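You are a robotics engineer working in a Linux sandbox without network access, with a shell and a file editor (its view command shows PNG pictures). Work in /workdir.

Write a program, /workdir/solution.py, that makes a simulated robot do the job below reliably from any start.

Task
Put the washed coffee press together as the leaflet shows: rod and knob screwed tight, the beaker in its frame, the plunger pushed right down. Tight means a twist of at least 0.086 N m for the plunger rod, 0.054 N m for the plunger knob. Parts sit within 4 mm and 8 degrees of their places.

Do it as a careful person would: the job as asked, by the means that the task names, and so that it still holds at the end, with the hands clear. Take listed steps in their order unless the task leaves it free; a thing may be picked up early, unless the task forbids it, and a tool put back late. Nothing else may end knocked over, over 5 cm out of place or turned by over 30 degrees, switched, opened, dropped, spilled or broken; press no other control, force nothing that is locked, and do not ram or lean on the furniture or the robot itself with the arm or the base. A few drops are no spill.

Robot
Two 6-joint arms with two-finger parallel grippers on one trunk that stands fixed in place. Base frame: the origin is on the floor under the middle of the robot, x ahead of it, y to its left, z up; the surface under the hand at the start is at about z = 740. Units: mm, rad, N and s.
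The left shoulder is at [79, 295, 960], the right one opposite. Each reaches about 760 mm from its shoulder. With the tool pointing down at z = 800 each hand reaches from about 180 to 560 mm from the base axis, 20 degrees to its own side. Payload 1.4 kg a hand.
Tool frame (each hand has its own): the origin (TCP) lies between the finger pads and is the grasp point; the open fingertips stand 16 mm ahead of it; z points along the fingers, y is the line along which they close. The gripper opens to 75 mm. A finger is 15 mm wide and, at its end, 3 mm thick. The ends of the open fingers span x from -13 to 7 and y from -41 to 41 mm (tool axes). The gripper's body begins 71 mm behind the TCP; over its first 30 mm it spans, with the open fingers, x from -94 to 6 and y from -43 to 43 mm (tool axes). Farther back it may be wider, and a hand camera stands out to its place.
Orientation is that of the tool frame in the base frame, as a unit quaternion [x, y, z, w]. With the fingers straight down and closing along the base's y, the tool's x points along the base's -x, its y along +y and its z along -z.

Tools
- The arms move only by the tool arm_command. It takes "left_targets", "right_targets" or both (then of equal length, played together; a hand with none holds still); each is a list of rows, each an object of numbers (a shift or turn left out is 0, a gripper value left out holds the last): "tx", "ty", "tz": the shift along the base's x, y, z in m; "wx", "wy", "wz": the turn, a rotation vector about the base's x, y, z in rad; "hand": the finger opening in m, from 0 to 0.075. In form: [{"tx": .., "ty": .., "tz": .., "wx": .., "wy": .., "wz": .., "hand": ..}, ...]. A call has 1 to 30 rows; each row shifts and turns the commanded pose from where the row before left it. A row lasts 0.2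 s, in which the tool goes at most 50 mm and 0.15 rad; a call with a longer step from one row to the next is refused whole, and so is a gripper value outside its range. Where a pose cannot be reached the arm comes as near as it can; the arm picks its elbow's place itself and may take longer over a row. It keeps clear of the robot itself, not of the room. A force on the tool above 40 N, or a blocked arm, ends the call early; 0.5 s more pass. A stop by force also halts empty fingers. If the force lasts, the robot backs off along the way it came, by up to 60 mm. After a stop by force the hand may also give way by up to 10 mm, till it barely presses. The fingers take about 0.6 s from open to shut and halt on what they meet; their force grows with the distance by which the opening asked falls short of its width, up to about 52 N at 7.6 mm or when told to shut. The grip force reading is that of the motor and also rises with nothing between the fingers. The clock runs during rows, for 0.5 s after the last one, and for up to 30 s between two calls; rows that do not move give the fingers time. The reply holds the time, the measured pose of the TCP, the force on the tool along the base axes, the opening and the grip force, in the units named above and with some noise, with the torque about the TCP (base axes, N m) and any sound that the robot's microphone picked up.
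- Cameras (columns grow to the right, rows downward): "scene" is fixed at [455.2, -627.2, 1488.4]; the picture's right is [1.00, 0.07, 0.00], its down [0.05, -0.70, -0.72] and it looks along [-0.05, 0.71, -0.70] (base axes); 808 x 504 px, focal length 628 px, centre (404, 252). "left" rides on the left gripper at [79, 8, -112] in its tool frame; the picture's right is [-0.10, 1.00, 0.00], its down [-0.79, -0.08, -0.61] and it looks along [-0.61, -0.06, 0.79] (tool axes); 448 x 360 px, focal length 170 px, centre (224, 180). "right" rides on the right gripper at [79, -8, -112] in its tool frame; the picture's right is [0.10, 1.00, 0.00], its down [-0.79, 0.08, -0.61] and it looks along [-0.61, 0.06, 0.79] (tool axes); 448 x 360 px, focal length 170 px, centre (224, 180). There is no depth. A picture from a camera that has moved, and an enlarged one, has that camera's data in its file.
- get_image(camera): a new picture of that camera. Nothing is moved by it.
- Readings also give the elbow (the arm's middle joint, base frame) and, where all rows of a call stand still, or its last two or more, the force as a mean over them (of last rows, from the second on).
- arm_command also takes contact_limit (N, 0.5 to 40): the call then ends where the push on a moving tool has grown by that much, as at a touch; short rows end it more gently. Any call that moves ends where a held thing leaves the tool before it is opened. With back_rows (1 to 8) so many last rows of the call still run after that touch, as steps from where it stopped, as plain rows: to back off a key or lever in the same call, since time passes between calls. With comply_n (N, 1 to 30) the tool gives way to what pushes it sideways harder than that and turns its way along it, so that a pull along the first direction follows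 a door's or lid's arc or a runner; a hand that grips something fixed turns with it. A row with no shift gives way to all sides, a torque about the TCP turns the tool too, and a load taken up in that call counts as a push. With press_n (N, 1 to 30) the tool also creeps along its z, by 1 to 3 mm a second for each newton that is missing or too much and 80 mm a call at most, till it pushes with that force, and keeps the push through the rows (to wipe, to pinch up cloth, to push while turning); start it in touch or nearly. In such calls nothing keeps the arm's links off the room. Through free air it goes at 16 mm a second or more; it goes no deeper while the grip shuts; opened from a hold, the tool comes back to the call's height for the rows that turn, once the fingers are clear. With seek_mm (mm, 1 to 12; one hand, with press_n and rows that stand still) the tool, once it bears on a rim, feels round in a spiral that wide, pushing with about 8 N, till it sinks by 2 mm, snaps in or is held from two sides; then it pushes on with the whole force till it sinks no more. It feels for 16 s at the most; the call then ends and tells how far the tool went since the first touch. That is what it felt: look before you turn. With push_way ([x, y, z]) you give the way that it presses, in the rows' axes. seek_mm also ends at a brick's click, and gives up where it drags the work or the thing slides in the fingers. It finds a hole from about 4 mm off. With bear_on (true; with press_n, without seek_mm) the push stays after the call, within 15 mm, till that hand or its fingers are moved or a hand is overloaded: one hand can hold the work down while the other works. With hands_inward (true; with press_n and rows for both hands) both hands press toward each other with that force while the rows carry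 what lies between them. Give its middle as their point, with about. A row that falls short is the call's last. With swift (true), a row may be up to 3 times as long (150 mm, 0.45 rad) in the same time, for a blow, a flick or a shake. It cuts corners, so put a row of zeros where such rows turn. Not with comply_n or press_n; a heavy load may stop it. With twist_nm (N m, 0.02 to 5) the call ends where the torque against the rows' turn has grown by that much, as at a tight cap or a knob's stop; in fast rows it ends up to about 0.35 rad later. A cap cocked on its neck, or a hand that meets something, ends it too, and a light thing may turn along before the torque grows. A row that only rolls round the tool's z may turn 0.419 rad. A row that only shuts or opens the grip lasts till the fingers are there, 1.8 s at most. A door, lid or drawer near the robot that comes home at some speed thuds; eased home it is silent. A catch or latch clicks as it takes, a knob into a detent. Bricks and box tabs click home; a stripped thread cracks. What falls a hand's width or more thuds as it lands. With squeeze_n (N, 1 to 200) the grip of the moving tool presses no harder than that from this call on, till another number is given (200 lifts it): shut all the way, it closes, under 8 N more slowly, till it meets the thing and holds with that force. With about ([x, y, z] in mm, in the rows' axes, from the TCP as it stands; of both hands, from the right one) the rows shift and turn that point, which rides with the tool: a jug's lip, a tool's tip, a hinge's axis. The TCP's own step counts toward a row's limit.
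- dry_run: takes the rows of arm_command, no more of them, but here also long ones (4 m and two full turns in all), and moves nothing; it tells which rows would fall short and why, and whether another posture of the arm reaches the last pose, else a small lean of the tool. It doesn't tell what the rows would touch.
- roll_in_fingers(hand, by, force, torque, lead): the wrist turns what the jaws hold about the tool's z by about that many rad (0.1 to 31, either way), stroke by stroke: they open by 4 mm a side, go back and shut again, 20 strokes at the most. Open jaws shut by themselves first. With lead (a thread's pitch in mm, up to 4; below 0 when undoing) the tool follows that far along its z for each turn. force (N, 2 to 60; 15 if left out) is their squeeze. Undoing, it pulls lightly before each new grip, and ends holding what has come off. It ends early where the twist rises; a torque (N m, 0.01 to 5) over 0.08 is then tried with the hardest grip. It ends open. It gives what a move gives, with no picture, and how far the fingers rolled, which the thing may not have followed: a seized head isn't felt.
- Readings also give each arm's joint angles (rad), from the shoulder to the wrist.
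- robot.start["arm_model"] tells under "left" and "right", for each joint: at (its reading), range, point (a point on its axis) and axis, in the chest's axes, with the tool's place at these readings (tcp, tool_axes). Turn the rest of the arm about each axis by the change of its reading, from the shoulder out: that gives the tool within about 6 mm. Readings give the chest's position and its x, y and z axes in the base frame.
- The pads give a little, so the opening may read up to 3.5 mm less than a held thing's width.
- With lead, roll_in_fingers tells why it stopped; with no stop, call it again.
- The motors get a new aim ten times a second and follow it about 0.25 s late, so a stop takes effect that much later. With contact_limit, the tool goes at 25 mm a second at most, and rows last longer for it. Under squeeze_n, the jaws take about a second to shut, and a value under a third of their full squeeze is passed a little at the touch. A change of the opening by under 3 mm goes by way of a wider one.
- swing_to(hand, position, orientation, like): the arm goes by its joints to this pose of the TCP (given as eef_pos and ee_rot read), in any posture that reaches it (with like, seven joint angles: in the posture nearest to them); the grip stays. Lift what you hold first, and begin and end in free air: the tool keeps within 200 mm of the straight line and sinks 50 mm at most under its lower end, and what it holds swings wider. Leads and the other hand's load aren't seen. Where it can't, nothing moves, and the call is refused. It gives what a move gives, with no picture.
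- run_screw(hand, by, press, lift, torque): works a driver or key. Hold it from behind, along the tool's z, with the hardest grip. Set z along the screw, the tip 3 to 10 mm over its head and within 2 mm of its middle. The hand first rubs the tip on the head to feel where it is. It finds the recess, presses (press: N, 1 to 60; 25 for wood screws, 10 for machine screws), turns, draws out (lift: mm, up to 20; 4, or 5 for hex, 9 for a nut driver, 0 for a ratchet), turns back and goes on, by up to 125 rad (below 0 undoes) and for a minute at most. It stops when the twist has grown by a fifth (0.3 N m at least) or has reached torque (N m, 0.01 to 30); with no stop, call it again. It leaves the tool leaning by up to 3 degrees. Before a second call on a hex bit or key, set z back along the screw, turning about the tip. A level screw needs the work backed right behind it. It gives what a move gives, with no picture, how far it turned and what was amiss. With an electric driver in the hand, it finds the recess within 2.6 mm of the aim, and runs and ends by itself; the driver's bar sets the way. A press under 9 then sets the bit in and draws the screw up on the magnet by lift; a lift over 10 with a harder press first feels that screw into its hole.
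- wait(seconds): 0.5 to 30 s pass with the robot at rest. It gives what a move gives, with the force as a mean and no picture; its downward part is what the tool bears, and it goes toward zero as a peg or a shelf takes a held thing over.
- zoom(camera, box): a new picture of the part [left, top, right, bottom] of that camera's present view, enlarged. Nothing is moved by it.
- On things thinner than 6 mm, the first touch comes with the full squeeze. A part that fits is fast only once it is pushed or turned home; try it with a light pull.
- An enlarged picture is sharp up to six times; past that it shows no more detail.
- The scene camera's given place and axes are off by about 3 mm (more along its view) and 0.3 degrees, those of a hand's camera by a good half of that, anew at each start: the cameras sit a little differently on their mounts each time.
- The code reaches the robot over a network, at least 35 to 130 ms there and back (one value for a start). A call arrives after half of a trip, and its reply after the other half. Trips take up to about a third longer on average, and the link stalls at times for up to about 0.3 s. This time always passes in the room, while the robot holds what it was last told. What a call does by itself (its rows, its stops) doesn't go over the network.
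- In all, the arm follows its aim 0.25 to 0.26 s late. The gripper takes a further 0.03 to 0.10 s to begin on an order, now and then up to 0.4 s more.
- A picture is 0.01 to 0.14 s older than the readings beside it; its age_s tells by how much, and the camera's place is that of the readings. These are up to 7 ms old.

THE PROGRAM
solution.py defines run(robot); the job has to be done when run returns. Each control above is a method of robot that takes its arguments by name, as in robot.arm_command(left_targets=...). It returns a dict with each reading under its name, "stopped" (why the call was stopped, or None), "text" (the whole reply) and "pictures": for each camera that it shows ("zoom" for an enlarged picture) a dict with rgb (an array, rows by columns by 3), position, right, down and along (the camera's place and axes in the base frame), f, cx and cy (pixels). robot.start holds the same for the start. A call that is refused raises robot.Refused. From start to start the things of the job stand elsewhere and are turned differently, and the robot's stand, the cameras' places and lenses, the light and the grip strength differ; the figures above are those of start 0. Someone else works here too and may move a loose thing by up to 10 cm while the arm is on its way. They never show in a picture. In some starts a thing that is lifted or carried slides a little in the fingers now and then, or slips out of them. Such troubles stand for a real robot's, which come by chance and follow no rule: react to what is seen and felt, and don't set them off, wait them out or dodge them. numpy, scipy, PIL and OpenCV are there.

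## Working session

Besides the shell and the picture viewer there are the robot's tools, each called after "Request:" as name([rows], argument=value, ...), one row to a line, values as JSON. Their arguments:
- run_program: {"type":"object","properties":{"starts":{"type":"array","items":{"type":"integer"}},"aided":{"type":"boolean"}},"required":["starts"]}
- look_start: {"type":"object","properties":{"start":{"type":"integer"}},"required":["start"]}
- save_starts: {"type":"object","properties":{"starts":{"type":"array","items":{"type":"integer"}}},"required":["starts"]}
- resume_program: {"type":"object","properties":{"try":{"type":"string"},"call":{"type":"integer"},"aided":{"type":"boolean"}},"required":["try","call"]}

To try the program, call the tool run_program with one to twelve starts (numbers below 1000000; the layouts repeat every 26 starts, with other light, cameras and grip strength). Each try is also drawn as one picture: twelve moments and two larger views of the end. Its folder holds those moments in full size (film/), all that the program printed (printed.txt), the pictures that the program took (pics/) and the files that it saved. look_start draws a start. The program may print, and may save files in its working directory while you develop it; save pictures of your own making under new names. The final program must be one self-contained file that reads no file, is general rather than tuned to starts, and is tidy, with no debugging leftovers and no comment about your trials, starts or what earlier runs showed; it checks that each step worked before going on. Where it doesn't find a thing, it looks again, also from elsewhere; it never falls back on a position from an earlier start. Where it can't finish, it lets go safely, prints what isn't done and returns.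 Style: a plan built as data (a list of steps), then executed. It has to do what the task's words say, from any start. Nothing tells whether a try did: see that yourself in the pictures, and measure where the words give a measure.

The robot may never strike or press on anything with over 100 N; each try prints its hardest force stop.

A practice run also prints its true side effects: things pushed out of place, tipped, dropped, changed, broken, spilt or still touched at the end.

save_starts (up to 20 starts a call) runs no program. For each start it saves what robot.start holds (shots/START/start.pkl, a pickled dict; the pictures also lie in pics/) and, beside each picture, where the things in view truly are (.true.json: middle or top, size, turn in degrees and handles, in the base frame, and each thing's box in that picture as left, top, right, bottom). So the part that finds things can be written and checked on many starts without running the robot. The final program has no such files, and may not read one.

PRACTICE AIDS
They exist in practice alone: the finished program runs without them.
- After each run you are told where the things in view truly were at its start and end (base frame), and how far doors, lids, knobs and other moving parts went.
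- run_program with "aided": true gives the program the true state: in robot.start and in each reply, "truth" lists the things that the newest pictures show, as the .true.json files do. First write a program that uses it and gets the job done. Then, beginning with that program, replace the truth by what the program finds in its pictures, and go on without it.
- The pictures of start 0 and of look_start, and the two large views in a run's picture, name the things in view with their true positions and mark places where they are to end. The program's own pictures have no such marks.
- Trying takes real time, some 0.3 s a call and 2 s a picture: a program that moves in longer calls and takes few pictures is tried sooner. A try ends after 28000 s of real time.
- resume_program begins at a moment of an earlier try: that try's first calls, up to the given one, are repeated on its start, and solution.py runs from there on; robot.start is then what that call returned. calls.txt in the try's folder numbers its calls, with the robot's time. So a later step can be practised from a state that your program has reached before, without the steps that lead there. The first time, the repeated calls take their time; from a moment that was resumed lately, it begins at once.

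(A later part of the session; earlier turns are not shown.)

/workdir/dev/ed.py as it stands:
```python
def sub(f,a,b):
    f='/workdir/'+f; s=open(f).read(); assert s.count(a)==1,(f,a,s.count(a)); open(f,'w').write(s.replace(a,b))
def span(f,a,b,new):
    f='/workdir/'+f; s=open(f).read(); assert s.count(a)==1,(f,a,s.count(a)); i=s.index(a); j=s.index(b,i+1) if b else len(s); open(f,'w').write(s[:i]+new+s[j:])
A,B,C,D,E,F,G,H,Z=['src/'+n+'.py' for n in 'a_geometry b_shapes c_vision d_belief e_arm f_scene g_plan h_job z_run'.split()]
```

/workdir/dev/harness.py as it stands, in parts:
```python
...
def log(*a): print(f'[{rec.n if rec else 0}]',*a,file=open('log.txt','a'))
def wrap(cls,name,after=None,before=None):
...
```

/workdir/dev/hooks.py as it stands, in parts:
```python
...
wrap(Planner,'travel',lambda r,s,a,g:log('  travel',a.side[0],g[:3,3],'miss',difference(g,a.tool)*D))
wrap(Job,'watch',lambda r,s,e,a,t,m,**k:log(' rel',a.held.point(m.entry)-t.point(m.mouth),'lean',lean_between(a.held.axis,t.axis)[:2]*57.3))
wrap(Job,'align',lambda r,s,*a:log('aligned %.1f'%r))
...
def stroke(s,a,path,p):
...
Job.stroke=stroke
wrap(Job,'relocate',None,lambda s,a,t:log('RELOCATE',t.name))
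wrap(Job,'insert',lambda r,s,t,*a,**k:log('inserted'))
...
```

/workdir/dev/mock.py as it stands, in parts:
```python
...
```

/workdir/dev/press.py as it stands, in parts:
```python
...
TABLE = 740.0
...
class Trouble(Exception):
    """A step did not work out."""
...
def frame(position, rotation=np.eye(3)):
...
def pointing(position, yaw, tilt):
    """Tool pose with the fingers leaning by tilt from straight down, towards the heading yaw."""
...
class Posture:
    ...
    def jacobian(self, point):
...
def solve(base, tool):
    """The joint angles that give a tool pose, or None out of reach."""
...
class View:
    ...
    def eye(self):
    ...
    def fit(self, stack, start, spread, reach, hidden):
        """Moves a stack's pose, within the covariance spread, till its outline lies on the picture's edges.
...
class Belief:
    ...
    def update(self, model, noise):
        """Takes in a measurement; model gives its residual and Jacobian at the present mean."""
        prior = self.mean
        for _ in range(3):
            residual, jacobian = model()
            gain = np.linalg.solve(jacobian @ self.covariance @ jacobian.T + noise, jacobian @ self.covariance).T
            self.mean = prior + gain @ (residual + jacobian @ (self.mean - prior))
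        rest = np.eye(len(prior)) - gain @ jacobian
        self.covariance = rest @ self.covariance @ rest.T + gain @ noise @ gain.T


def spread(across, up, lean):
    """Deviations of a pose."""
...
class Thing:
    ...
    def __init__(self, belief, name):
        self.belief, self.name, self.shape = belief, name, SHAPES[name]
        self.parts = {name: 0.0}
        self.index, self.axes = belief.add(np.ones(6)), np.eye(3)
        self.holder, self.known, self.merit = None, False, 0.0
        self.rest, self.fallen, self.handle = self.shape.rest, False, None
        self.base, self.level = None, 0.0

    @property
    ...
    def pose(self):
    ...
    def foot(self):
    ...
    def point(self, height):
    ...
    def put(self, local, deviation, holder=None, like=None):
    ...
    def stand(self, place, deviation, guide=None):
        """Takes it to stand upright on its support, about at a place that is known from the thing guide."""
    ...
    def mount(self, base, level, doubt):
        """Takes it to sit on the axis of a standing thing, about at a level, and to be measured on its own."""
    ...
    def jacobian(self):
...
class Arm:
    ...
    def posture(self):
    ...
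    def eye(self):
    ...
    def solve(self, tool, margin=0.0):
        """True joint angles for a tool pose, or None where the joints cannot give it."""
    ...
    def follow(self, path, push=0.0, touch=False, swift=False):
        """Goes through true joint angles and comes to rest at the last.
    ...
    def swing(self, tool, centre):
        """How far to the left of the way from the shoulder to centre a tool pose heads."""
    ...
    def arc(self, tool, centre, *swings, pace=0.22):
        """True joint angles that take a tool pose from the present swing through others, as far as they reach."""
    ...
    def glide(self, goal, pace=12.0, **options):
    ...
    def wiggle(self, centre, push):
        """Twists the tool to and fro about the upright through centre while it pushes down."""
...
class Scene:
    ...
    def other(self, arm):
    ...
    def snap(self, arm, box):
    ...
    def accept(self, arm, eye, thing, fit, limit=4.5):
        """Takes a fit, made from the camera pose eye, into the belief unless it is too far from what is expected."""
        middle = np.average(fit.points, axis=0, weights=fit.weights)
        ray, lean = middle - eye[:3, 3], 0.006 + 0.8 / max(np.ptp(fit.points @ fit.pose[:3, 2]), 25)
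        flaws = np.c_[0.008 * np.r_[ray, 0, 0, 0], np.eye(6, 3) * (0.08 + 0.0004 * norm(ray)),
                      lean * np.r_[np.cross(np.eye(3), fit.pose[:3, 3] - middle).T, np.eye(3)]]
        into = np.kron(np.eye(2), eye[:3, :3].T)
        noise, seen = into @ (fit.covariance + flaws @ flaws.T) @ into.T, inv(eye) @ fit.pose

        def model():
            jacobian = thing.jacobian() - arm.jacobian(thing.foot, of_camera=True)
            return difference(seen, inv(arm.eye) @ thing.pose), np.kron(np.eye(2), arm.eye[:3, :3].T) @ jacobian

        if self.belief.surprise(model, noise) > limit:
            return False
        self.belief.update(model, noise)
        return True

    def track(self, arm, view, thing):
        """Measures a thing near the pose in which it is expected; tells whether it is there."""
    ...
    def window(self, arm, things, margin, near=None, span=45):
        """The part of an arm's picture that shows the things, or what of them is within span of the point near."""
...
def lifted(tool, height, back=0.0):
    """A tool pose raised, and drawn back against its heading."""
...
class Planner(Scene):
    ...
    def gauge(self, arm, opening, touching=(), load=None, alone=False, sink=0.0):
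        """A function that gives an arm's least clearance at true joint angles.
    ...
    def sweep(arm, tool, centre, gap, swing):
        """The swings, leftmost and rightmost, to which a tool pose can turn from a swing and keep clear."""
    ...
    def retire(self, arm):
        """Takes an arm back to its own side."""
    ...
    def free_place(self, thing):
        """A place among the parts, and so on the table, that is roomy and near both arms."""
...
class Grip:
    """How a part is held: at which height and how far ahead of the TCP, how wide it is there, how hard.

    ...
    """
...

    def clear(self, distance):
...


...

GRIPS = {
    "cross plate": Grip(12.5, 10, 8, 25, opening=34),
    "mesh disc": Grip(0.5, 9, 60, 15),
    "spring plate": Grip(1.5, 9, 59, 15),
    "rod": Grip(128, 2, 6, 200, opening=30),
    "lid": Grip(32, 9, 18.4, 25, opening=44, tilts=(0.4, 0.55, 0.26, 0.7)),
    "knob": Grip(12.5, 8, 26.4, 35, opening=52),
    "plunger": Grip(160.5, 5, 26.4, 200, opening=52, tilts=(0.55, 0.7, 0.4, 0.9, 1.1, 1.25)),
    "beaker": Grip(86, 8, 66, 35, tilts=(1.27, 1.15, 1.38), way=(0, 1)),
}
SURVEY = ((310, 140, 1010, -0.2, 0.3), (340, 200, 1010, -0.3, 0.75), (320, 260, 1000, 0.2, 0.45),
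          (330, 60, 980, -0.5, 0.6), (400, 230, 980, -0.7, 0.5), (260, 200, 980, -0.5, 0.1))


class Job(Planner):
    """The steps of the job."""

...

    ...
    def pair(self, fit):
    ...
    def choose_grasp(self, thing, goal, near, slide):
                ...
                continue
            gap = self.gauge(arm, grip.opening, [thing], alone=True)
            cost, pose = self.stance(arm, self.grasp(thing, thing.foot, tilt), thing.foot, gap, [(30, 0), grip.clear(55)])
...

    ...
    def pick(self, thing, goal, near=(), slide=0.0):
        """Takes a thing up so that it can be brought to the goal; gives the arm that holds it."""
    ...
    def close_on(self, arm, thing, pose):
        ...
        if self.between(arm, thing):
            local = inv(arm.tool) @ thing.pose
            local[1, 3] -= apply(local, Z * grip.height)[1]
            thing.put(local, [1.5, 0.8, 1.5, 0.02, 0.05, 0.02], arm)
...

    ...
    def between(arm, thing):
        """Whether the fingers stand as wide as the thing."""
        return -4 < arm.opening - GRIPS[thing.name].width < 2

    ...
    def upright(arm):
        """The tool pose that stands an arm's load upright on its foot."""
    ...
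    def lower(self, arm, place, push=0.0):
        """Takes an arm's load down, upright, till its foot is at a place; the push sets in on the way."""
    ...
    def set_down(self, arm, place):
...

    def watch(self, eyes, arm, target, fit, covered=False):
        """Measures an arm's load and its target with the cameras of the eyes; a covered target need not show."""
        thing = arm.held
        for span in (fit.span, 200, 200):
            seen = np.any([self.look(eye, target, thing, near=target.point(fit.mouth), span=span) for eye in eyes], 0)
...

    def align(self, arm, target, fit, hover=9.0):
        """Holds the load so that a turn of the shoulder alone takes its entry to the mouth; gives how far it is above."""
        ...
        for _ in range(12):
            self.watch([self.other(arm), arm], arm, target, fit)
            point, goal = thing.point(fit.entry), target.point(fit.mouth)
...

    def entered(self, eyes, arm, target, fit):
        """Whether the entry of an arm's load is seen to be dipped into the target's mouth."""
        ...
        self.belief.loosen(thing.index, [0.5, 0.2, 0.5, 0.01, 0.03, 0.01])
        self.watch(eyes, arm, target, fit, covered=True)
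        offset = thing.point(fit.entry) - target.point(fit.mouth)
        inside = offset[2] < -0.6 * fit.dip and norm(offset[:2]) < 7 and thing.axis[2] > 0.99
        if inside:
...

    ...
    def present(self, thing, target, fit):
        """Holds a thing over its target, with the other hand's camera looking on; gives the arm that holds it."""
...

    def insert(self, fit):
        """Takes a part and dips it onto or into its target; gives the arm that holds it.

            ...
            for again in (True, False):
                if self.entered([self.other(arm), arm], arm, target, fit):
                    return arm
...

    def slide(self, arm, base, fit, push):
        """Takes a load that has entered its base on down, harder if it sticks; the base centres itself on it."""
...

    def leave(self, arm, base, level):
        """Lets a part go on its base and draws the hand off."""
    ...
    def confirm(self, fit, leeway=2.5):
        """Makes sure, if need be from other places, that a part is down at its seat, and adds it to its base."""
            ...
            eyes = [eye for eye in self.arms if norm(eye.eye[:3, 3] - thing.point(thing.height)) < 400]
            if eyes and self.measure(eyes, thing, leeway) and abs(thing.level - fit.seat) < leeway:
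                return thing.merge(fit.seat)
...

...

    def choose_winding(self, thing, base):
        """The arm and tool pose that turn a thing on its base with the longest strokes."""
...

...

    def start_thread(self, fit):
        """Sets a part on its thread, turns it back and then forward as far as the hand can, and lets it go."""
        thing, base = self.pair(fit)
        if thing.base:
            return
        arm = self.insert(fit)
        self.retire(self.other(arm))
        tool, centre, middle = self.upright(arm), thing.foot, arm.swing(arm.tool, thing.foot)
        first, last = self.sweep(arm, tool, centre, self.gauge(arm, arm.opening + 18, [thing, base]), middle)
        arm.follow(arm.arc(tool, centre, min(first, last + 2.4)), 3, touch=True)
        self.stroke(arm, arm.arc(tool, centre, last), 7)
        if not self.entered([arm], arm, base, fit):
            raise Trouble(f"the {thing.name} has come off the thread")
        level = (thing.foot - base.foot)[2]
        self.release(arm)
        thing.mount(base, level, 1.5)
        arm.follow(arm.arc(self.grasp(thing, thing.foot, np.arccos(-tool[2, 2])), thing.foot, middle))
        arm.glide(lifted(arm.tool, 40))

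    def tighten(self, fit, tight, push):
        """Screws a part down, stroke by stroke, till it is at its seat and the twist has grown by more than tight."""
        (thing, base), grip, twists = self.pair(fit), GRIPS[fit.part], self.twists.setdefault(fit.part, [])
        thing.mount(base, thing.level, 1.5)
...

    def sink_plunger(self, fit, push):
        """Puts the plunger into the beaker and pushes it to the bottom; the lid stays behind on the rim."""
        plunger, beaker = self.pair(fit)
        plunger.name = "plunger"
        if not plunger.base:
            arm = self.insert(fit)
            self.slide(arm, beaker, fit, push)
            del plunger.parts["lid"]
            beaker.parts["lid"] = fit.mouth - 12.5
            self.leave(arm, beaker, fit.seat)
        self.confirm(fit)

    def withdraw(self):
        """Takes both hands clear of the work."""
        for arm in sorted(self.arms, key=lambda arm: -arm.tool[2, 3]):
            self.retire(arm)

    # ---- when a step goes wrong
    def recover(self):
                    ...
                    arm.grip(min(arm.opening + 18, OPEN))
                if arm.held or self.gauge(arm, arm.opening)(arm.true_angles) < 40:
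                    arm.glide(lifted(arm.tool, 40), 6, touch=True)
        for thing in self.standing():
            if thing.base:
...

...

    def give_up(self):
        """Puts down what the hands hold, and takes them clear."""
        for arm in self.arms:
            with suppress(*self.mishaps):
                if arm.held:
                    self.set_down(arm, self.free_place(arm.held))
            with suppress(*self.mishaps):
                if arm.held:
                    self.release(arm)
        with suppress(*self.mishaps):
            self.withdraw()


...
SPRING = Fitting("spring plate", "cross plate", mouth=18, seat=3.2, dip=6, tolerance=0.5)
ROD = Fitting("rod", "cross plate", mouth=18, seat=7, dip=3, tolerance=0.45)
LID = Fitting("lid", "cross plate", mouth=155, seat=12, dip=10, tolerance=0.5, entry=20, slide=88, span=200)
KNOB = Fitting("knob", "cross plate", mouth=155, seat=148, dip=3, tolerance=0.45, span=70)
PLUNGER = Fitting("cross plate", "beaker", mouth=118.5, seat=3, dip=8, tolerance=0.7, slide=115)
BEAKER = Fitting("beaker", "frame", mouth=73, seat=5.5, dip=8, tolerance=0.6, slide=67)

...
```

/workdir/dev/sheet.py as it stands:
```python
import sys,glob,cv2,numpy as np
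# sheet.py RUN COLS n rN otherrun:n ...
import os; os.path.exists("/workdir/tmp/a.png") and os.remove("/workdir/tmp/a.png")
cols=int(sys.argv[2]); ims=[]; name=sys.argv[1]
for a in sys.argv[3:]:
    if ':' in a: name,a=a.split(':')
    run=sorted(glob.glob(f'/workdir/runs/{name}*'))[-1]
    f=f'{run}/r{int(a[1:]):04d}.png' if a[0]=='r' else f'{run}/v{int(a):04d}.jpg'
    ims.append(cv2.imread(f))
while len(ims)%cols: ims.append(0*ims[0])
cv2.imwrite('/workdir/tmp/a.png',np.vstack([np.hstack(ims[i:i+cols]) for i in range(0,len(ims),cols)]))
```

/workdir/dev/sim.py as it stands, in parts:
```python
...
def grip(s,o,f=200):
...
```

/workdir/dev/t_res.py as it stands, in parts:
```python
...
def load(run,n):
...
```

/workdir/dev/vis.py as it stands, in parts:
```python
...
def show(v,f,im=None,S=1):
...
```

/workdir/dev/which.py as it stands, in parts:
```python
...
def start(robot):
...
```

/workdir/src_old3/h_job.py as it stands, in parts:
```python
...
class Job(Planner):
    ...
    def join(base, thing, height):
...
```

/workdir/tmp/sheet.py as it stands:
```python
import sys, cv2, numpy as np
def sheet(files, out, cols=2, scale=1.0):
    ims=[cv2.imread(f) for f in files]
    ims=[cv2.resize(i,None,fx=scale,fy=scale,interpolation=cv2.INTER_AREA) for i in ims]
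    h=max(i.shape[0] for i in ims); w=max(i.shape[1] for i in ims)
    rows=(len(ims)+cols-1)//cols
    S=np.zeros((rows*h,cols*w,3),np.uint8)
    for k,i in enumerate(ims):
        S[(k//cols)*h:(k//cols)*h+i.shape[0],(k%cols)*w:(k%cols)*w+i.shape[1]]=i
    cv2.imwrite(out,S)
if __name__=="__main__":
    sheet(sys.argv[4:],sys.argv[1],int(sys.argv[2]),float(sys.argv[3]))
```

View /workdir/tmp/a.png

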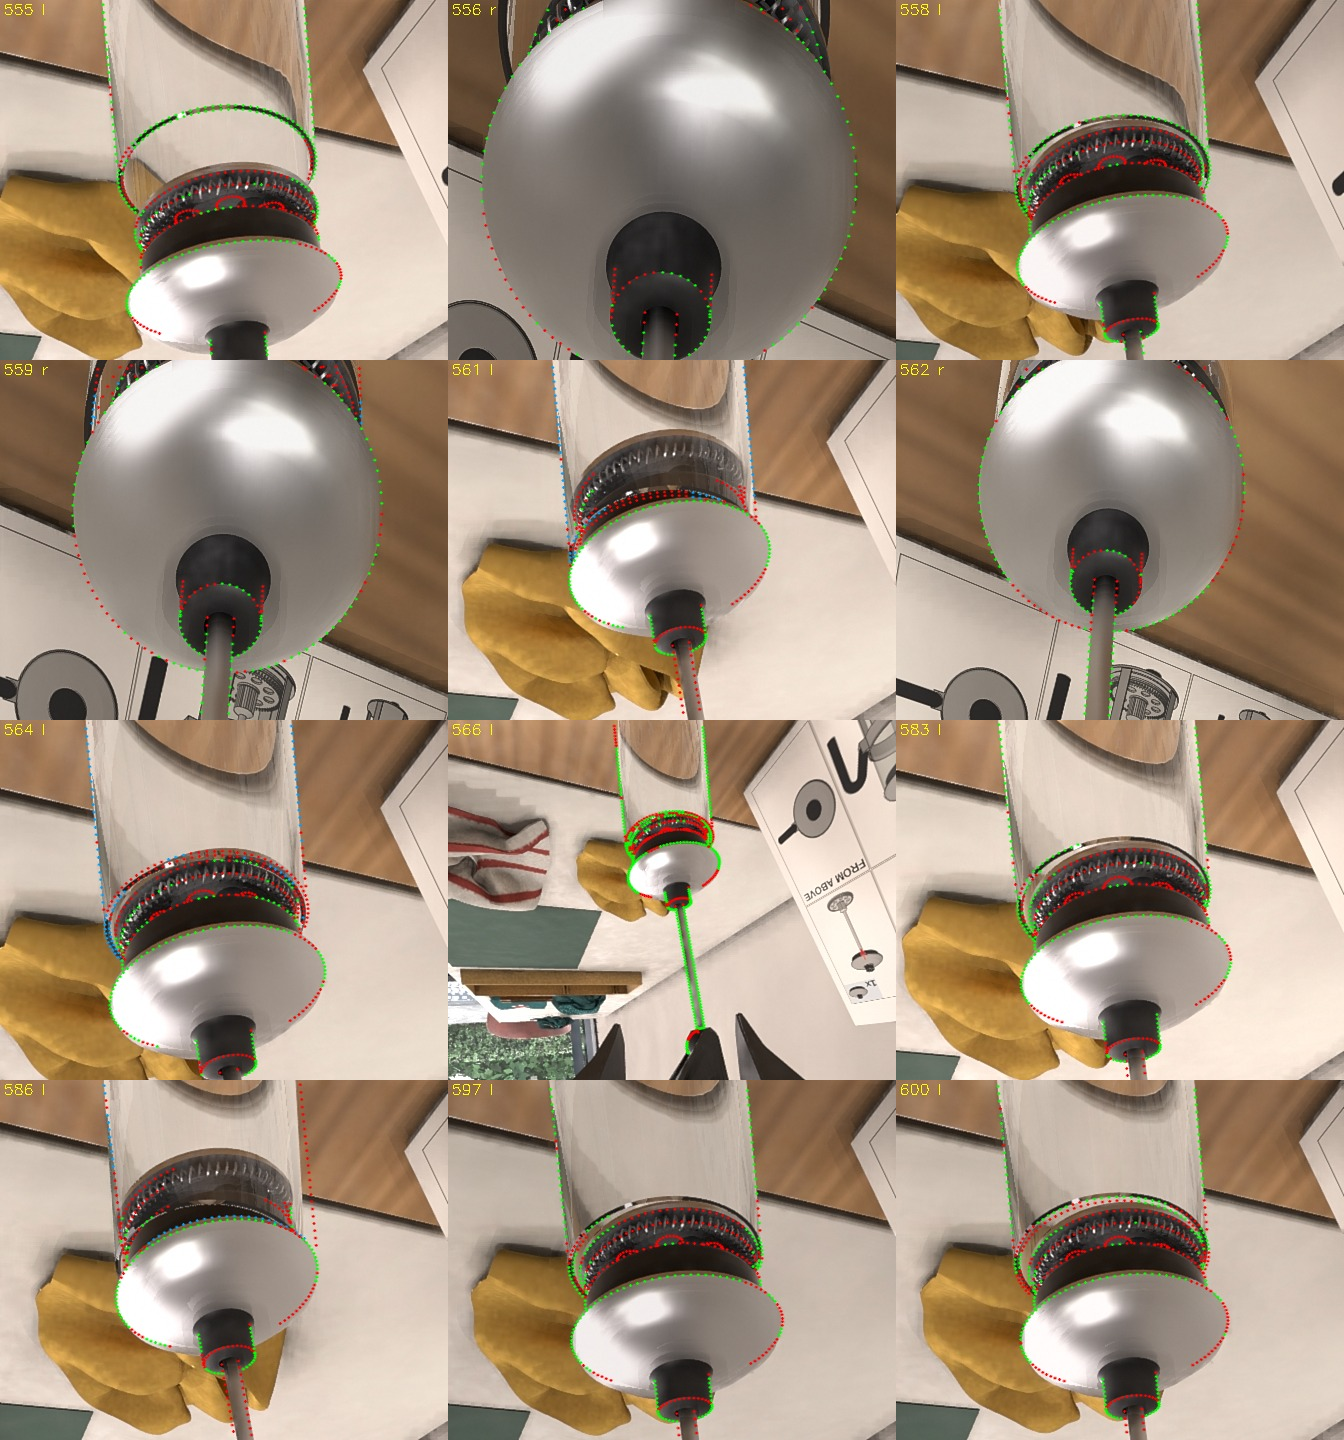

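```bash
cd /workdir; grep -E "spot|travel|TROUBLE" runs/032_start0/log.txt | head -42 | sed -E 's/ +/ /g' | cut -c1-170; ls runs/032_start0 | grep ^v00 | tr '\n' ' '; cat shots/0/*scene*.true.json | python3 -c "
import json,sys
for t in json.load(sys.stdin): print({k:v for k,v in t.items() if k in('name','middle','top','size')})" 2>&1 | head -30
```

```text
[3] travel l [ 310. 140. 1010.] miss [-0.9 -0.4 1.4 -0.2 0.1 -0.2]
[4] spot l [('rod', 416, 151, 1.0), ('frame', 483, 68, 1.0), ('cross ', 422, -41, 1.0), ('spring', 358, 95, 1.0), ('mesh d', 290, 28, 0.9), ('knob', 508, -101, 0.9), ('li
[5] spot l [('rod', 415, 149, 2.1), ('frame', 481, 65, 2.0)]
[8] travel r [ 310. -140. 1010.] miss [-1.4 -1.1 -0.1 -0. 0.5 0.2]
[9] spot r []
[9] spot r [('lid', 449, -188, 1.9), ('knob', 492, -107, 2.0)]
[10] spot r [('knob', 491, -110, 3.0), ('frame', 473, 60, 3.0)]
[10] spot r [('cross ', 407, -46, 1.9), ('mesh d', 279, 29, 1.8), ('spring', 350, 92, 1.8)]
[13] travel l [ 340. 200. 1010.] miss [-0.4 -0.3 -3.4 0.1 0.2 -0.4]
[14] spot l [('rod', 412, 145, 3.1), ('frame', 476, 59, 4.0), ('cross ', 410, -48, 2.9), ('knob', 494, -111, 3.8), ('lid', 450, -192, 2.7)]
[14] spot l []
[15] spot l []
[15] spot l []
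[18] travel r [ 340. -200. 1010.] miss [-0.2 0.1 -0.8 -0.1 -0. 0.2]
[19] spot r [('lid', 445, -194, 3.7)]
[19] spot r []
[20] spot r [('lid', 444, -193, 4.7), ('frame', 471, 57, 4.9), ('knob', 488, -113, 4.7), ('spring', 349, 89, 2.7), ('cross ', 405, -49, 3.7)]
[20] spot r []
[23] travel l [ 320. 260. 1000.] miss [ 0.1 -1.2 1.7 -0.2 0. -0.2]
[24] spot l [('spring', 350, 89, 3.7), ('frame', 473, 56, 5.9), ('rod', 410, 143, 4.1), ('cross ', 406, -50, 4.7), ('knob', 488, -114, 5.4)]
[24] spot l []
[25] spot l []
[25] spot l []
[28] travel r [ 320. -260. 1000.] miss [ 1.7 1.1 0.9 0.1 -0.1 0.1]
[29] spot r []
[29] spot r []
[30] spot r [('lid', 443, -195, 5.8), ('knob', 487, -115, 6.4), ('cross ', 404, -51, 5.6), ('frame', 472, 55, 6.8)]
[30] spot r []
[33] travel l [330. 60. 980.] miss [-0.1 -2.2 1. -0.3 0. -0.1]
[34] spot l [('cross ', 404, -49, 6.6), ('knob', 487, -113, 7.3), ('lid', 443, -193, 6.6)]
[34] spot l []
[35] spot l [('rod', 409, 144, 5.1), ('frame', 471, 57, 7.8)]
[35] spot l []
[38] travel r [330. -60. 980.] miss [ 0.9 -0.3 0.2 -0.2 0.1 0.1]
[39] spot r [('lid', 441, -195, 7.7), ('cross ', 402, -51, 7.5), ('frame', 470, 55, 8.7), ('knob', 485, -115, 8.1)]
[39] spot r []
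[40] spot r [('frame', 470, 55, 9.7), ('spring', 347, 89, 4.5), ('cross ', 403, -51, 8.3), ('mesh d', 276, 26, 2.6)]
[40] spot r []
[43] travel l [400. 230. 980.] miss [-0.9 -0.7 0.5 0.1 0.1 0.1]
[44] spot l [('rod', 408, 142, 6.2), ('frame', 471, 55, 10.7), ('mesh d', 276, 26, 3.6), ('spring', 348, 88, 5.5), ('cross ', 403, -51, 9.2), ('knob', 485, -116, 9.0), ('
[44] spot l []
[45] spot l []
v0004.jpg v0005.jpg v0009.jpg v0010.jpg v0014.jpg v0015.jpg v0019.jpg v0020.jpg v0024.jpg v0025.jpg v0029.jpg v0030.jpg v0034.jpg v0035.jpg v0039.jpg v0040.jpg v0044.jpg v0045.jpg v0049.jpg v0050.jpg v0054.jpg v0055.jpg v0059.jpg v0060.jpg v0068.jpg v0069.jpg v0073.jpg v0074.jpg v0078.jpg v0079.jpg v0083.jpg v0084.jpg v0088.jpg v0089.jpg v0093.jpg v0094.jpg v0098.jpg v0099.jpg Traceback (most recent call last):
  File "<string>", line 3, in <module>
    for t in json.load(sys.stdin): print({k:v for k,v in t.items() if k in('name','middle','top','size')})
             ~~~~~~~~~^^^^^^^^^^^
    return loads(fp.read(),
        cls=cls, object_hook=object_hook,
        parse_float=parse_float, parse_int=parse_int,
        parse_constant=parse_constant, object_pairs_hook=object_pairs_hook, **kw)
    return _default_decoder.decode(s)
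           ~~~~~~~~~~~~~~~~~~~~~~~^^^
    obj, end = self.raw_decode(s, idx=_w(s, 0).end())
               ~~~~~~~~~~~~~~~^^^^^^^^^^^^^^^^^^^^^^^
    raise JSONDecodeError("Expecting value", s, err.value) from None
json.decoder.JSONDecodeError: Expecting value: line 1 column 1 (char 0)cat: 'shots/0/*scene*.true.json': No such file or directory
```

```bash
cd /workdir; python3 dev/sheet.py 032_start0 3 4 5 10 14 20 24 30 34 35 39 40 44
```

```text
(no output)
```

View /workdir/tmp/a.png

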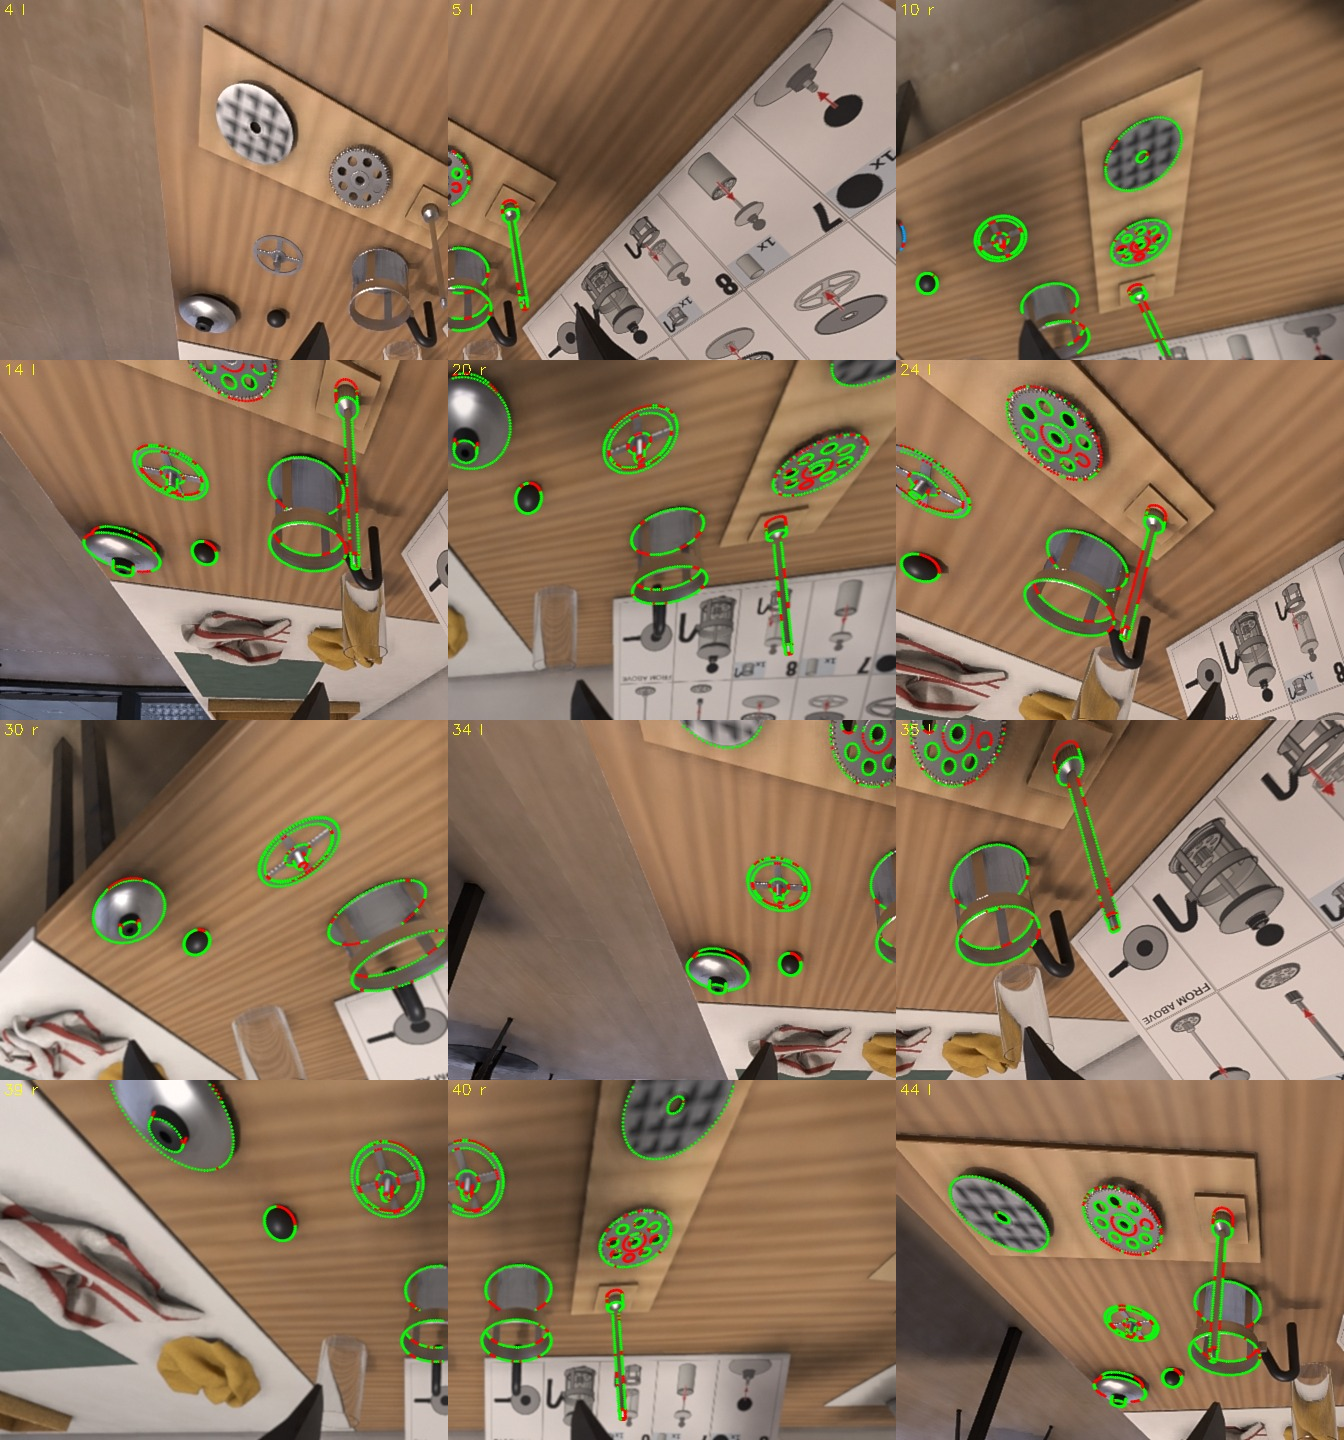

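```bash
cd /workdir; ls shots/0 shots/0/pics 2>/dev/null | head; ls pics | head; python3 - <<'E'
import json,glob,pickle,numpy as np
for s in range(13):
    T={}
    for f in glob.glob(f'/workdir/shots/{s}/**/*.true.json',recursive=True):
        d=json.load(open(f))
        for t in (d if isinstance(d,list) else d.get('things',[])): T[t['name']]=t
    st=pickle.load(open(f'/workdir/shots/{s}/start.pkl','rb'))
    print(s,np.round(st['pictures']['scene']['position']),' '.join(f"{k.split()[-1][:5]}{tuple(int(x) for x in (v.get('middle') or v.get('top'))[:2])}".replace(' ','') for k,v in sorted(T.items()) if any(w in k for w in('beaker','frame','knob','rod','cross','mesh','press lid','leaflet')) ))
print({k:v for k,v in T.items() if 'leaf' in k}, list(T))
E
```

```text
shots/0:
pics
start.pkl

shots/0/pics:
000_left.json
000_left.png
000_left.true.json
000_right.json
000_right.pngTraceback (most recent call last):
  File "<stdin>", line 8, in <module>
  File "<stdin>", line 8, in <genexpr>
TypeError: 'NoneType' object is not subscriptable
```

```bash
cd /workdir; head -c 700 shots/0/pics/000_scene.true.json; python3 - <<'E'
import json,glob,pickle,numpy as np
for s in range(13):
    T={}
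    for f in glob.glob(f'/workdir/shots/{s}/pics/*.true.json'):
        d=json.load(open(f))
        for t in (d if isinstance(d,list) else d.get('things',[])): T[t['name']]=t
    st=pickle.load(open(f'/workdir/shots/{s}/start.pkl','rb'))
    g=lambda v:[x for k,x in v.items() if 'middle' in k or 'top' in k or 'centre' in k][0]
    print(s,np.round(st['pictures']['scene']['position']),' '.join(f"{k.split()[-1][:5]}{tuple(int(x) for x in g(v)[:2])}".replace(' ','') for k,v in sorted(T.items()) if any(w in k for w in('beaker','frame','knob','rod','cross','mesh','press lid','leaflet')) ))
print({k:v for k,v in T.items() if 'leaf' in k}, list(T))
E
```

```text
{"time_s": 0.0, "things": [{"name": "cross plate", "centre": [410.0, -49.0, 749.0], "size": [58.0, 58.0, 18.0], "yaw": -40.0, "tilt": 0, "foot_top_z": [740.0, 758.0], "box": [386, 320, 425, 352]}, {"name": "mesh disc", "centre": [283.0, 26.0, 759.0], "size": [60.0, 60.0, 1.0], "yaw": -48.0, "tilt": 0, "foot_top_z": [758.0, 759.0], "box": [309, 272, 348, 301]}, {"name": "spring plate", "centre": [354.0, 90.0, 760.0], "size": [59.0, 59.0, 4.0], "yaw": -48.0, "tilt": 0, "foot_top_z": [758.0, 762.0], "box": [359, 253, 395, 272]}, {"name": "press lid", "centre": [450.0, -192.0, 759.0], "size": [71.0, 71.0, 38.0], "yaw": 143.0, "tilt": 0, "foot_top_z": [740.0, 778.0], "box": [401, 394, 455, 443]},0 [ 455. -627. 1488.] plate(410,-49) beake(654,23) leafl(549,326) disc(283,26) knob(494,-112) rod(413,143) frame(494,72) lid(450,-192)
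1 [ 229. -693. 1460.] plate(303,5) beake(475,-203) disc(422,92) knob(331,-159) rod(596,113) frame(516,-47) lid(408,-59)
2 [   96. -1326.  1977.] plate(309,-169) beake(460,-315) disc(347,-23) knob(384,-118) rod(517,19) frame(508,-183) lid(329,-351)
3 [-156. 1152. 1806.] plate(355,7) beake(564,-132) disc(407,212) knob(435,-187) rod(582,213) frame(478,22) lid(285,-102)
4 [ 368. -669. 1428.] plate(367,-20) beake(491,-142) disc(320,136) knob(397,-231) rod(495,135) frame(513,12) lid(350,-143)
5 [ 195.  809. 1634.] plate(378,-125) beake(425,-286) disc(351,108) knob(282,-234) rod(525,85) frame(501,-120) lid(550,-265)
6 [ 452.  565. 1452.] plate(387,-87) beake(492,-310) disc(342,64) knob(344,-322) rod(516,81) frame(485,-119) lid(346,-229)
7 [ 184. -538. 1610.] plate(533,59) beake(486,-180) disc(411,187) knob(328,-106) rod(576,242) frame(526,-37) lid(339,-18)
8 [ 288.  916. 1856.] plate(437,20) beake(479,-200) disc(445,174) knob(494,-57) rod(612,227) frame(600,-95) lid(593,29)
9 [ -37. -784. 1351.] plate(497,-71) beake(309,-273) disc(356,34) knob(408,-371) rod(529,61) frame(462,-249) lid(381,-90)
10 [ 209. -584. 1607.] plate(556,246) beake(538,-144) disc(425,117) knob(383,-177) rod(599,104) frame(556,-23) lid(425,-80)
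11 [ 244.  592. 1414.] plate(402,51) beake(521,-210) disc(321,215) knob(419,-154) rod(488,164) frame(525,-49) lid(364,-47)
12 [ 378. -610. 1323.] plate(445,-4) beake(612,-94) disc(401,264) knob(331,-139) rod(575,248) frame(521,106) lid(372,103)
{} ['cross plate', 'mesh disc', 'spring plate', 'press lid', 'glass beaker', 'press frame', 'plunger rod', 'plunger knob', 'drying board', 'pizza box lid flap', 'pizza box right lid wing', 'pizza box lid', 'tea towel']
```

```bash
cd /workdir; cat runs/03[0-2]*/log.txt | grep -E "grip . 0 ->" | awk '{printf "%.1f\n",$NF}' | sort -n | uniq -c | awk '{printf "%s:%s ",$2,$1}'; python3 - <<'E'
import sys; sys.path.insert(0,'/workdir/dev')
from press import *
b=np.array([60,300,960.2])
for p in ((480,130,1080,-.4,.6),(480,300,1080,0,.6),(500,130,1070,-.4,.6),(440,20,1060,-.65,.6)):
    print(p,solve(b,pointing(p[:3],*p[3:])))
E
```

```text
4.2:1 4.3:7 4.4:10 4.5:31 4.6:31 4.7:31 4.8:15 4.9:6 5.0:2 5.1:2 6.0:1 6.1:4 6.2:3 6.3:1 6.4:2 17.1:1 17.4:1 17.6:1 17.7:2 18.0:1 18.1:1 18.2:1 18.3:1 18.5:1 24.6:2 24.7:3 24.8:5 24.9:6 25.0:5 25.1:10 25.2:12 25.3:8 25.4:8 25.5:8 25.6:1 25.8:1 56.4:1 57.1:1 57.5:1 57.8:2 57.9:4 58.0:4 58.1:2 58.2:1 58.3:1 58.5:1 58.7:1 58.8:1 58.9:1 59.0:1 59.1:1 59.5:1 59.6:2 59.7:2 59.8:1 59.9:1 64.9:1 65.0:2 65.3:1 66.2:1 66.7:1 67.5:1 (480, 130, 1080, -0.4, 0.6) [-0.3823558   0.3966342   1.00968538  1.13534562  0.00996231  0.01456287]
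(480, 300, 1080, 0, 0.6) [ 0.          0.24428881  1.21603236  1.08127148 -0.          0.        ]
(500, 130, 1070, -0.4, 0.6) [-0.36432931  0.47148187  0.942083    1.1283243   0.02013828  0.02944427]
(440, 20, 1060, -0.65, 0.6) [-0.63293934  0.45248572  1.01318003  1.07599472  0.00963285  0.01408121]
```

```bash
cd /workdir; cp -r src src_old4; cd dev; python3 - <<'E'
from ed import *
sub(F,"""        flaws = np.c_[0.008 * np.r_[ray, 0, 0, 0], np.eye(6, 3) * (0.08 + 0.0004 * norm(ray)),
                      lean * np.r_[np.cross(np.eye(3), fit.pose[:3, 3] - middle).T, np.eye(3)]]""",
"""        flaws = np.c_[0.008 * np.r_[ray, 0, 0, 0], np.eye(6, 3) * (0.08 + 0.0004 * norm(ray)),
                      lean * np.r_[np.cross(np.eye(3), fit.pose[:3, 3] - middle).T, np.eye(3)],
                      np.r_[0, 0, 0, fit.pose[:3, 2]]]""")
sub(D,"        self.base, self.level = None, 0.0\n","        self.base, self.level, self.origin = None, 0.0, None\n")
span(H,'GRIPS = {','class Job','''GRIPS = {
    "cross plate": Grip(12.5, 10, 8, 25, opening=34),
    "mesh disc": Grip(0.5, 9, 60.6, 15),
    "spring plate": Grip(1.5, 9, 60, 15),
    "rod": Grip(128, 2, 6, 200, opening=30),
    "lid": Grip(32, 9, 19.3, 25, opening=44, tilts=(0.4, 0.55, 0.26, 0.7)),
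    "knob": Grip(12.5, 8, 26.6, 35, opening=52),
    "plunger": Grip(160.5, 5, 26.6, 200, opening=52, tilts=(0.55, 0.7, 0.4, 0.9, 1.1, 1.25)),
    "beaker": Grip(74, 9, 65.8, 35, tilts=(1.22, 1.18, 1.26), way=(0, 1)),
}
SURVEY = ((310, 140, 1010, -0.2, 0.3), (340, 200, 1010, -0.3, 0.75), (480, 130, 1080, -0.4, 0.6),
          (320, 260, 1000, 0.2, 0.45), (330, 60, 980, -0.5, 0.6), (480, 300, 1080, 0, 0.6),
          (400, 230, 980, -0.7, 0.5), (260, 200, 980, -0.5, 0.1))


''')
sub(H,"how wide it is there, how hard.","how wide it is at most there, how hard.")
sub(H,"return -4 < arm.opening - GRIPS[thing.name].width < 2","return -4.8 < arm.opening - GRIPS[thing.name].width < 0")
sub(H,"""            local = inv(arm.tool) @ thing.pose
""","""            local, thing.origin = inv(arm.tool) @ thing.pose, thing.foot
""")
sub(H,"gap = self.gauge(arm, grip.opening, [thing], alone=True)","gap = self.gauge(arm, grip.opening, [thing, thing.base or thing], alone=True)")
sub(H,"norm(offset[:2]) < 7 and","norm(offset[:2]) < 16 and")
span(H,"    def insert(self, fit):","    def slide(",'''    def dip(self, arm, target, fit):
        """Lines an arm's load up and dips its entry into the target's mouth.

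        The last bit is a turn of the shoulder alone: the other joints stick meanwhile, which makes that way true.
        """
        descent = self.align(arm, target, fit) + fit.dip + 3
        shoulder = np.eye(6)[1] / -arm.posture.jacobian(arm.held.point(fit.entry))[2, 1]
        arm.follow([arm.true_angles + shoulder * down for down in np.linspace(0, descent, 9)[1:]], touch=True)

    def insert(self, fit):
        """Takes a part and dips it onto or into its target till it is seen to be in; gives the arm that holds it."""
        thing, target = self.pair(fit)
        arm = self.present(thing, target, fit)
        for _ in range(4):
            self.dip(arm, target, fit)
            for again in (True, False):
                if self.entered([self.other(arm), arm], arm, target, fit):
                    return arm
                if again:
                    arm.wiggle(thing.point(fit.entry), 3)
            arm.glide(lifted(arm.tool, 14), 6)
        raise Trouble(f"the {thing.name} does not go onto the {target.name}")

''')
sub(H,'''    def entered(self, eyes, arm, target, fit):''','''    def entered(self, arm, target, fit):''')
sub(H,'''        self.watch(eyes, arm, target, fit, covered=True)''','''        self.watch(arm, target, fit, covered=True)''')
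sub(H,"self.entered([self.other(arm), arm], arm, target, fit)","self.entered(arm, target, fit)")
sub(H,"self.watch([self.other(arm), arm], arm, target, fit)","self.watch(arm, target, fit)")
sub(H,'''    def watch(self, eyes, arm, target, fit, covered=False):
        """Measures an arm's load and its target with the cameras of the eyes; a covered target need not show."""
        thing = arm.held
''','''    def watch(self, arm, target, fit, covered=False):
        """Measures an arm's load and its target with both cameras; a covered target need not show."""
        thing, eyes = arm.held, (self.other(arm), arm)
''')
sub(H,"and abs(thing.level - fit.seat) < leeway:","and thing.level < fit.seat + leeway:")
sub(H,'''    def choose_winding(''','''    def hangs(self, arm, base, level):
        """Whether a base is seen to hang from an arm's load, whose foot is at that level on it."""
        thing, place = arm.held, base.foot
        for doubt in (1, 2.5):
            deviation = spread(doubt + 0.015 * level, 1.5, 0.02 * doubt)
            base.put(thing.pose @ frame(-Z * level), deviation, like=thing.jacobian())
            view = self.snap(arm, self.window(arm, [base], 3))
            self.track(arm, view, thing)
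            if self.track(arm, view, base):
                return True
        base.stand(place, 6)
        return False

    def choose_winding(''')
span(H,"    def start_thread(","    def tighten(",'''    def start_thread(self, fit):
        """Sets a part on its thread, turns it back and then forward, tries it with a light pull, and lets it go."""
        (thing, base), level = self.pair(fit), fit.mouth - fit.dip
        if thing.base:
            return
        arm = thing.holder
        if not (arm and self.hangs(arm, base, level)):
            arm = self.present(thing, base, fit)
            self.dip(arm, base, fit)
            self.retire(self.other(arm))
            tool, centre, gap = self.upright(arm), thing.foot, self.gauge(arm, arm.opening + 18, [thing, base])
            first, last = self.sweep(arm, tool, centre, gap, arm.swing(tool, centre))
            arm.follow(arm.arc(tool, centre, min(first, last + 2.4)), 3, touch=True)
            self.stroke(arm, arm.arc(tool, centre, last), 7)
            arm.glide(lifted(arm.tool, 25), 6)
            if not self.hangs(arm, base, level):
                raise Trouble(f"the {thing.name} has not caught the thread")
        self.lower(arm, np.r_[thing.foot[:2], TABLE + level - 2])
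        base.stand(thing.foot, 3, thing)
        self.leave(arm, base, level)

''')
span(H,"    def sink_plunger(","    def withdraw(",'''    def sink_plunger(self, fit, push):
        """Puts the plunger into the beaker and pushes it to the bottom; the lid stays behind on the rim."""
        plunger, beaker = self.pair(fit)
        plunger.name = "plunger"
        if not plunger.base:
            self.insert(fit)
            plunger.base, plunger.parts = beaker, {name: plunger.parts[name] for name in ("rod", "knob")}
            beaker.parts["lid"] = fit.mouth - 12.5
        elif not plunger.holder:
            plunger.mount(beaker, plunger.level, 3)
            self.pick(plunger, beaker.point(fit.seat), [beaker])
        arm = plunger.holder
        self.slide(arm, beaker, fit, push)
        self.leave(arm, beaker, fit.seat)
        self.confirm(fit)

''')
span(H,"    def give_up(",None,'''    def give_up(self):
        """Puts down what the hands hold, where there is room or else where it was, and takes them clear."""
        for arm, back in product(self.arms, (False, True)):
            with suppress(*self.mishaps):
                if arm.held:
                    self.set_down(arm, arm.held.origin if back else self.free_place(arm.held))
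        with suppress(*self.mishaps):
            self.withdraw()


''')
sub(Z,'seat=7, dip=3,','seat=7, dip=5,')
sub(Z,'seat=148, dip=3,','seat=148, dip=2.5,')
sub(Z,'slide=67','slide=63')
sub('dev/hooks.py',"lambda r,s,e,a,t,m,**k:log(' rel'","lambda r,s,a,t,m,**k:log(' rel'")
sub('dev/hooks.py',"wrap(Job,'relocate'","wrap(Job,'hangs',lambda r,s,a,b,l:log('hangs',r,a.held.foot-b.foot))\nwrap(Job,'relocate'")
E
sh build.sh; cat build.sh; sed -n 1,200p sim.py | head -120
```

```text
cd /workdir/src && cat [a-z]_*.py > /workdir/dev/press.py
"""Runs the whole plan with an ideal robot and ideal sight, to test the planning."""
import sys,traceback,time; sys.path.insert(0,'/workdir/dev')
import os; os.environ['OMP_NUM_THREADS']='1'; os.environ['OPENBLAS_NUM_THREADS']='1'
from mock import *
np.set_printoptions(precision=2,suppress=True,linewidth=200)
notes=[]; cur={}
def send(s,aims,swift=False):
    s.note(s.reading_for(cur['end']) if cur.get('end') is not None else s.angles); cur['end']=None
Arm.send=send
L=Arm.leads
def leads(s,path,push=0.): cur['end']=path[-1]; cur['rows']=cur.get('rows',0)+len(path); return [s.angles]
Arm.leads=leads
Arm.anchor=lambda s:None
def trim(s,point,goal,free,tol):
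    miss=(np.eye(3)-np.outer(free,free)/(free@free))@(goal-point); s.note(s.reading_for(solve(s.base,frame(miss)@s.tool)))
Arm.trim=trim
def grip(s,o,f=200):
    if o: s.opening=o
    else:
        t=min([t for t in cur['job'].things.values() if t.known and t.name in GRIPS],key=lambda t:norm(t.point(GRIPS[t.name].height)-s.tool[:3,3])); s.opening=GRIPS[t.name].width-2
Arm.grip=grip
Scene.look=lambda s,arm,*th,**k:[True]*len(th)
Scene.orient=lambda *a:None
S=Job.stroke
def stroke(s,arm,path,p):
    a=abs(path[0]-path[-1])[5]; S(arm,path,p); cur['n']=cur.get('n',0)+1; cur['ang']=a; return .1+.2*(cur['n']>4)
Job.stroke=stroke
SE=Job.measure
def measure(s,eyes,t,d): t.level=min(t.level,cur['fit'].seat); return SE(s,eyes,t,d)
Job.measure=measure
CG=Job.choose_grasp
def cg(s,t,*a):
    r=CG(s,t,*a); notes.append(f'{t.name[:2]}:{r[0].side[0]}{np.arccos(-r[1][2,2]):.2f}'); return r
Job.choose_grasp=cg
def variant(s,k):
    job=make(s)
    if k:
        rng=np.random.default_rng(1000*s+k); T=job.things
        if k%2:
            for t in T.values(): t.put(frame(t.foot*[1,-1,1]),spread(.3,.1,.003))
        shift=np.r_[rng.uniform(-20,20),rng.uniform(-30,30),0]
        for t in T.values(): t.put(frame(t.foot+shift),spread(.3,.1,.003))
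        for n in rng.permutation(['cross plate','lid','knob','frame','beaker'])[:2]:
            for _ in range(50):
                a=rng.uniform(0,7); p=T[n].foot+rng.uniform(30,90)*np.array([np.cos(a),np.sin(a),0])
                if 260<p[0]<660 and all(norm((p-o.foot)[:2])>o.shape.radius+T[n].shape.radius+45+25*('frame' in (o.name,n)) for o in T.values() if o is not T[n]): T[n].put(frame(p),spread(.3,.1,.003)); break
        for _ in range(50):
            a=rng.uniform(0,7); T['frame'].handle=np.array([np.cos(a),np.sin(a),0])
            if all(norm((T['frame'].foot+75*T['frame'].handle-o.foot)[:2])>o.shape.radius+20 for o in T.values() if o.name!='frame'): break
        job.survey()
    return job
def one(sk):
    s,k=sk; notes.clear(); cur.clear(); job=cur['job']=variant(s,k); t0=time.time(); ok=True
    try:
        for label,step,*a in PLAN[1:]:
            cur.update(n=0,fit=a[0] if a else None); step(job,*a)
            if step is Job.tighten: notes.append('sw%.1f'%cur['ang'])
            if step is Job.make_room: notes.append(str([int(norm((job.things['cross plate'].foot-a.base)[:2])) for a in job.arms]))
    except Trouble as e: notes.append(f'FAIL {step.__name__}: {e} @'+traceback.extract_tb(sys.exc_info()[2])[-2].name); ok=False; pickle.dump(job.things and {n:(t.foot,t.known) for n,t in job.things.items()},open(f'/workdir/tmp/fail{s}_{k}.pkl','wb'))
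    except Exception as e: notes.append(traceback.format_exc()[-500:]); ok=False
    return ok,f'{s}/{k} {time.time()-t0:.0f}s '+' '.join(notes)
if __name__=='__main__':
    from multiprocessing import Pool
    ks=eval(sys.argv[1]); ss=eval(sys.argv[2]) if len(sys.argv)>2 else range(13)
    res=Pool(2).map(one,[(s,k) for k in ks for s in ss],1)
    for ok,t in res:
        if not ok or len(res)<=13: print(t if len(res)<=13 else t.split()[0]+' '+t[t.find('FAIL'):])
    print(sum(r[0] for r in res),'of',len(res))
```

```bash
cd /workdir/dev; python3 - <<'E'
from ed import *
sub(H,"""                if arm.held or self.gauge(arm, arm.opening)(arm.true_angles) < 40:
                    arm.glide(lifted(arm.tool, 40), 6, touch=True)
""","""                for _ in range(3):
                    if arm.held or self.gauge(arm, arm.opening)(arm.true_angles) < 40:
                        arm.glide(lifted(arm.tool, 14), 6, touch=True)
""")
sub('dev/sim.py',"Scene.orient=","Job.hangs=lambda *a:True\nScene.orient=")
E
sh build.sh; timeout 570 python3 sim.py '[0]'
```

```text
0/0 17s cr:l0.26 [462, 413] me:r0.26 sp:r0.40 ro:l0.26 sw3.0 li:r0.55 kn:r0.26 sw3.0 pl:r1.25 be:r1.22
1/0 16s [381, 389] me:l0.26 sp:l0.40 ro:l0.55 sw3.0 li:r0.55 kn:r0.26 sw3.0 pl:r0.55 be:r1.22
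2/0 8s cr:r0.26 [479, 300] me:r0.26 sp:r0.40 ro:l0.55 FAIL start_thread: the left arm cannot reach its goal @leave
3/0 17s [415, 425] me:l0.26 sp:l0.55 ro:l0.55 sw3.0 li:l0.55 kn:r0.26 sw3.0 pl:r0.70 be:l1.18
4/0 16s [443, 415] me:l0.26 sp:l0.55 ro:l0.26 sw3.0 li:r0.55 kn:r0.26 sw3.0 pl:r0.55 be:r1.22
5/0 16s cr:r0.26 [433, 326] me:l0.26 sp:l0.40 ro:l0.40 sw3.0 li:r0.55 kn:r0.26 sw3.0 pl:r0.55 be:l1.22
6/0 18s cr:r0.26 [445, 355] me:r0.26 sp:l0.40 ro:l0.40 sw3.0 li:r0.55 kn:r0.26 sw3.0 pl:r0.55 be:l1.22
7/0 19s cr:l0.55 [368, 466] me:l0.26 sp:l0.55 ro:l0.40 sw3.0 li:r0.55 kn:l0.26 sw3.0 pl:r0.55 FAIL stack: no way to take the beaker @cg
8/0 7s cr:l0.26 [469, 464] me:l0.26 sp:l0.40 ro:l0.55 FAIL start_thread: the left arm cannot reach its goal @leave
9/0 26s cr:r0.26 [497, 297] me:r0.26 sp:r0.40 ro:l0.55 sw3.0 li:l0.55 kn:r0.26 sw3.0 pl:r0.55 be:l1.18
10/0 20s cr:l0.26 [440, 445] me:l0.26 sp:l0.40 ro:l0.70 sw3.0 li:r0.55 kn:r0.26 sw3.0 pl:r0.70 be:r1.22
11/0 19s cr:r0.26 [372, 437] me:l0.26 sp:l0.40 ro:l0.26 sw3.0 li:r0.55 kn:r0.26 sw3.0 pl:r0.55 be:r1.18
12/0 17s cr:l0.26 [438, 360] me:l0.26 sp:l0.40 ro:l0.40 sw3.0 li:l0.55 kn:l0.26 sw3.0 pl:r0.90 FAIL stack: no way to take the beaker @cg
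9 of 13
```

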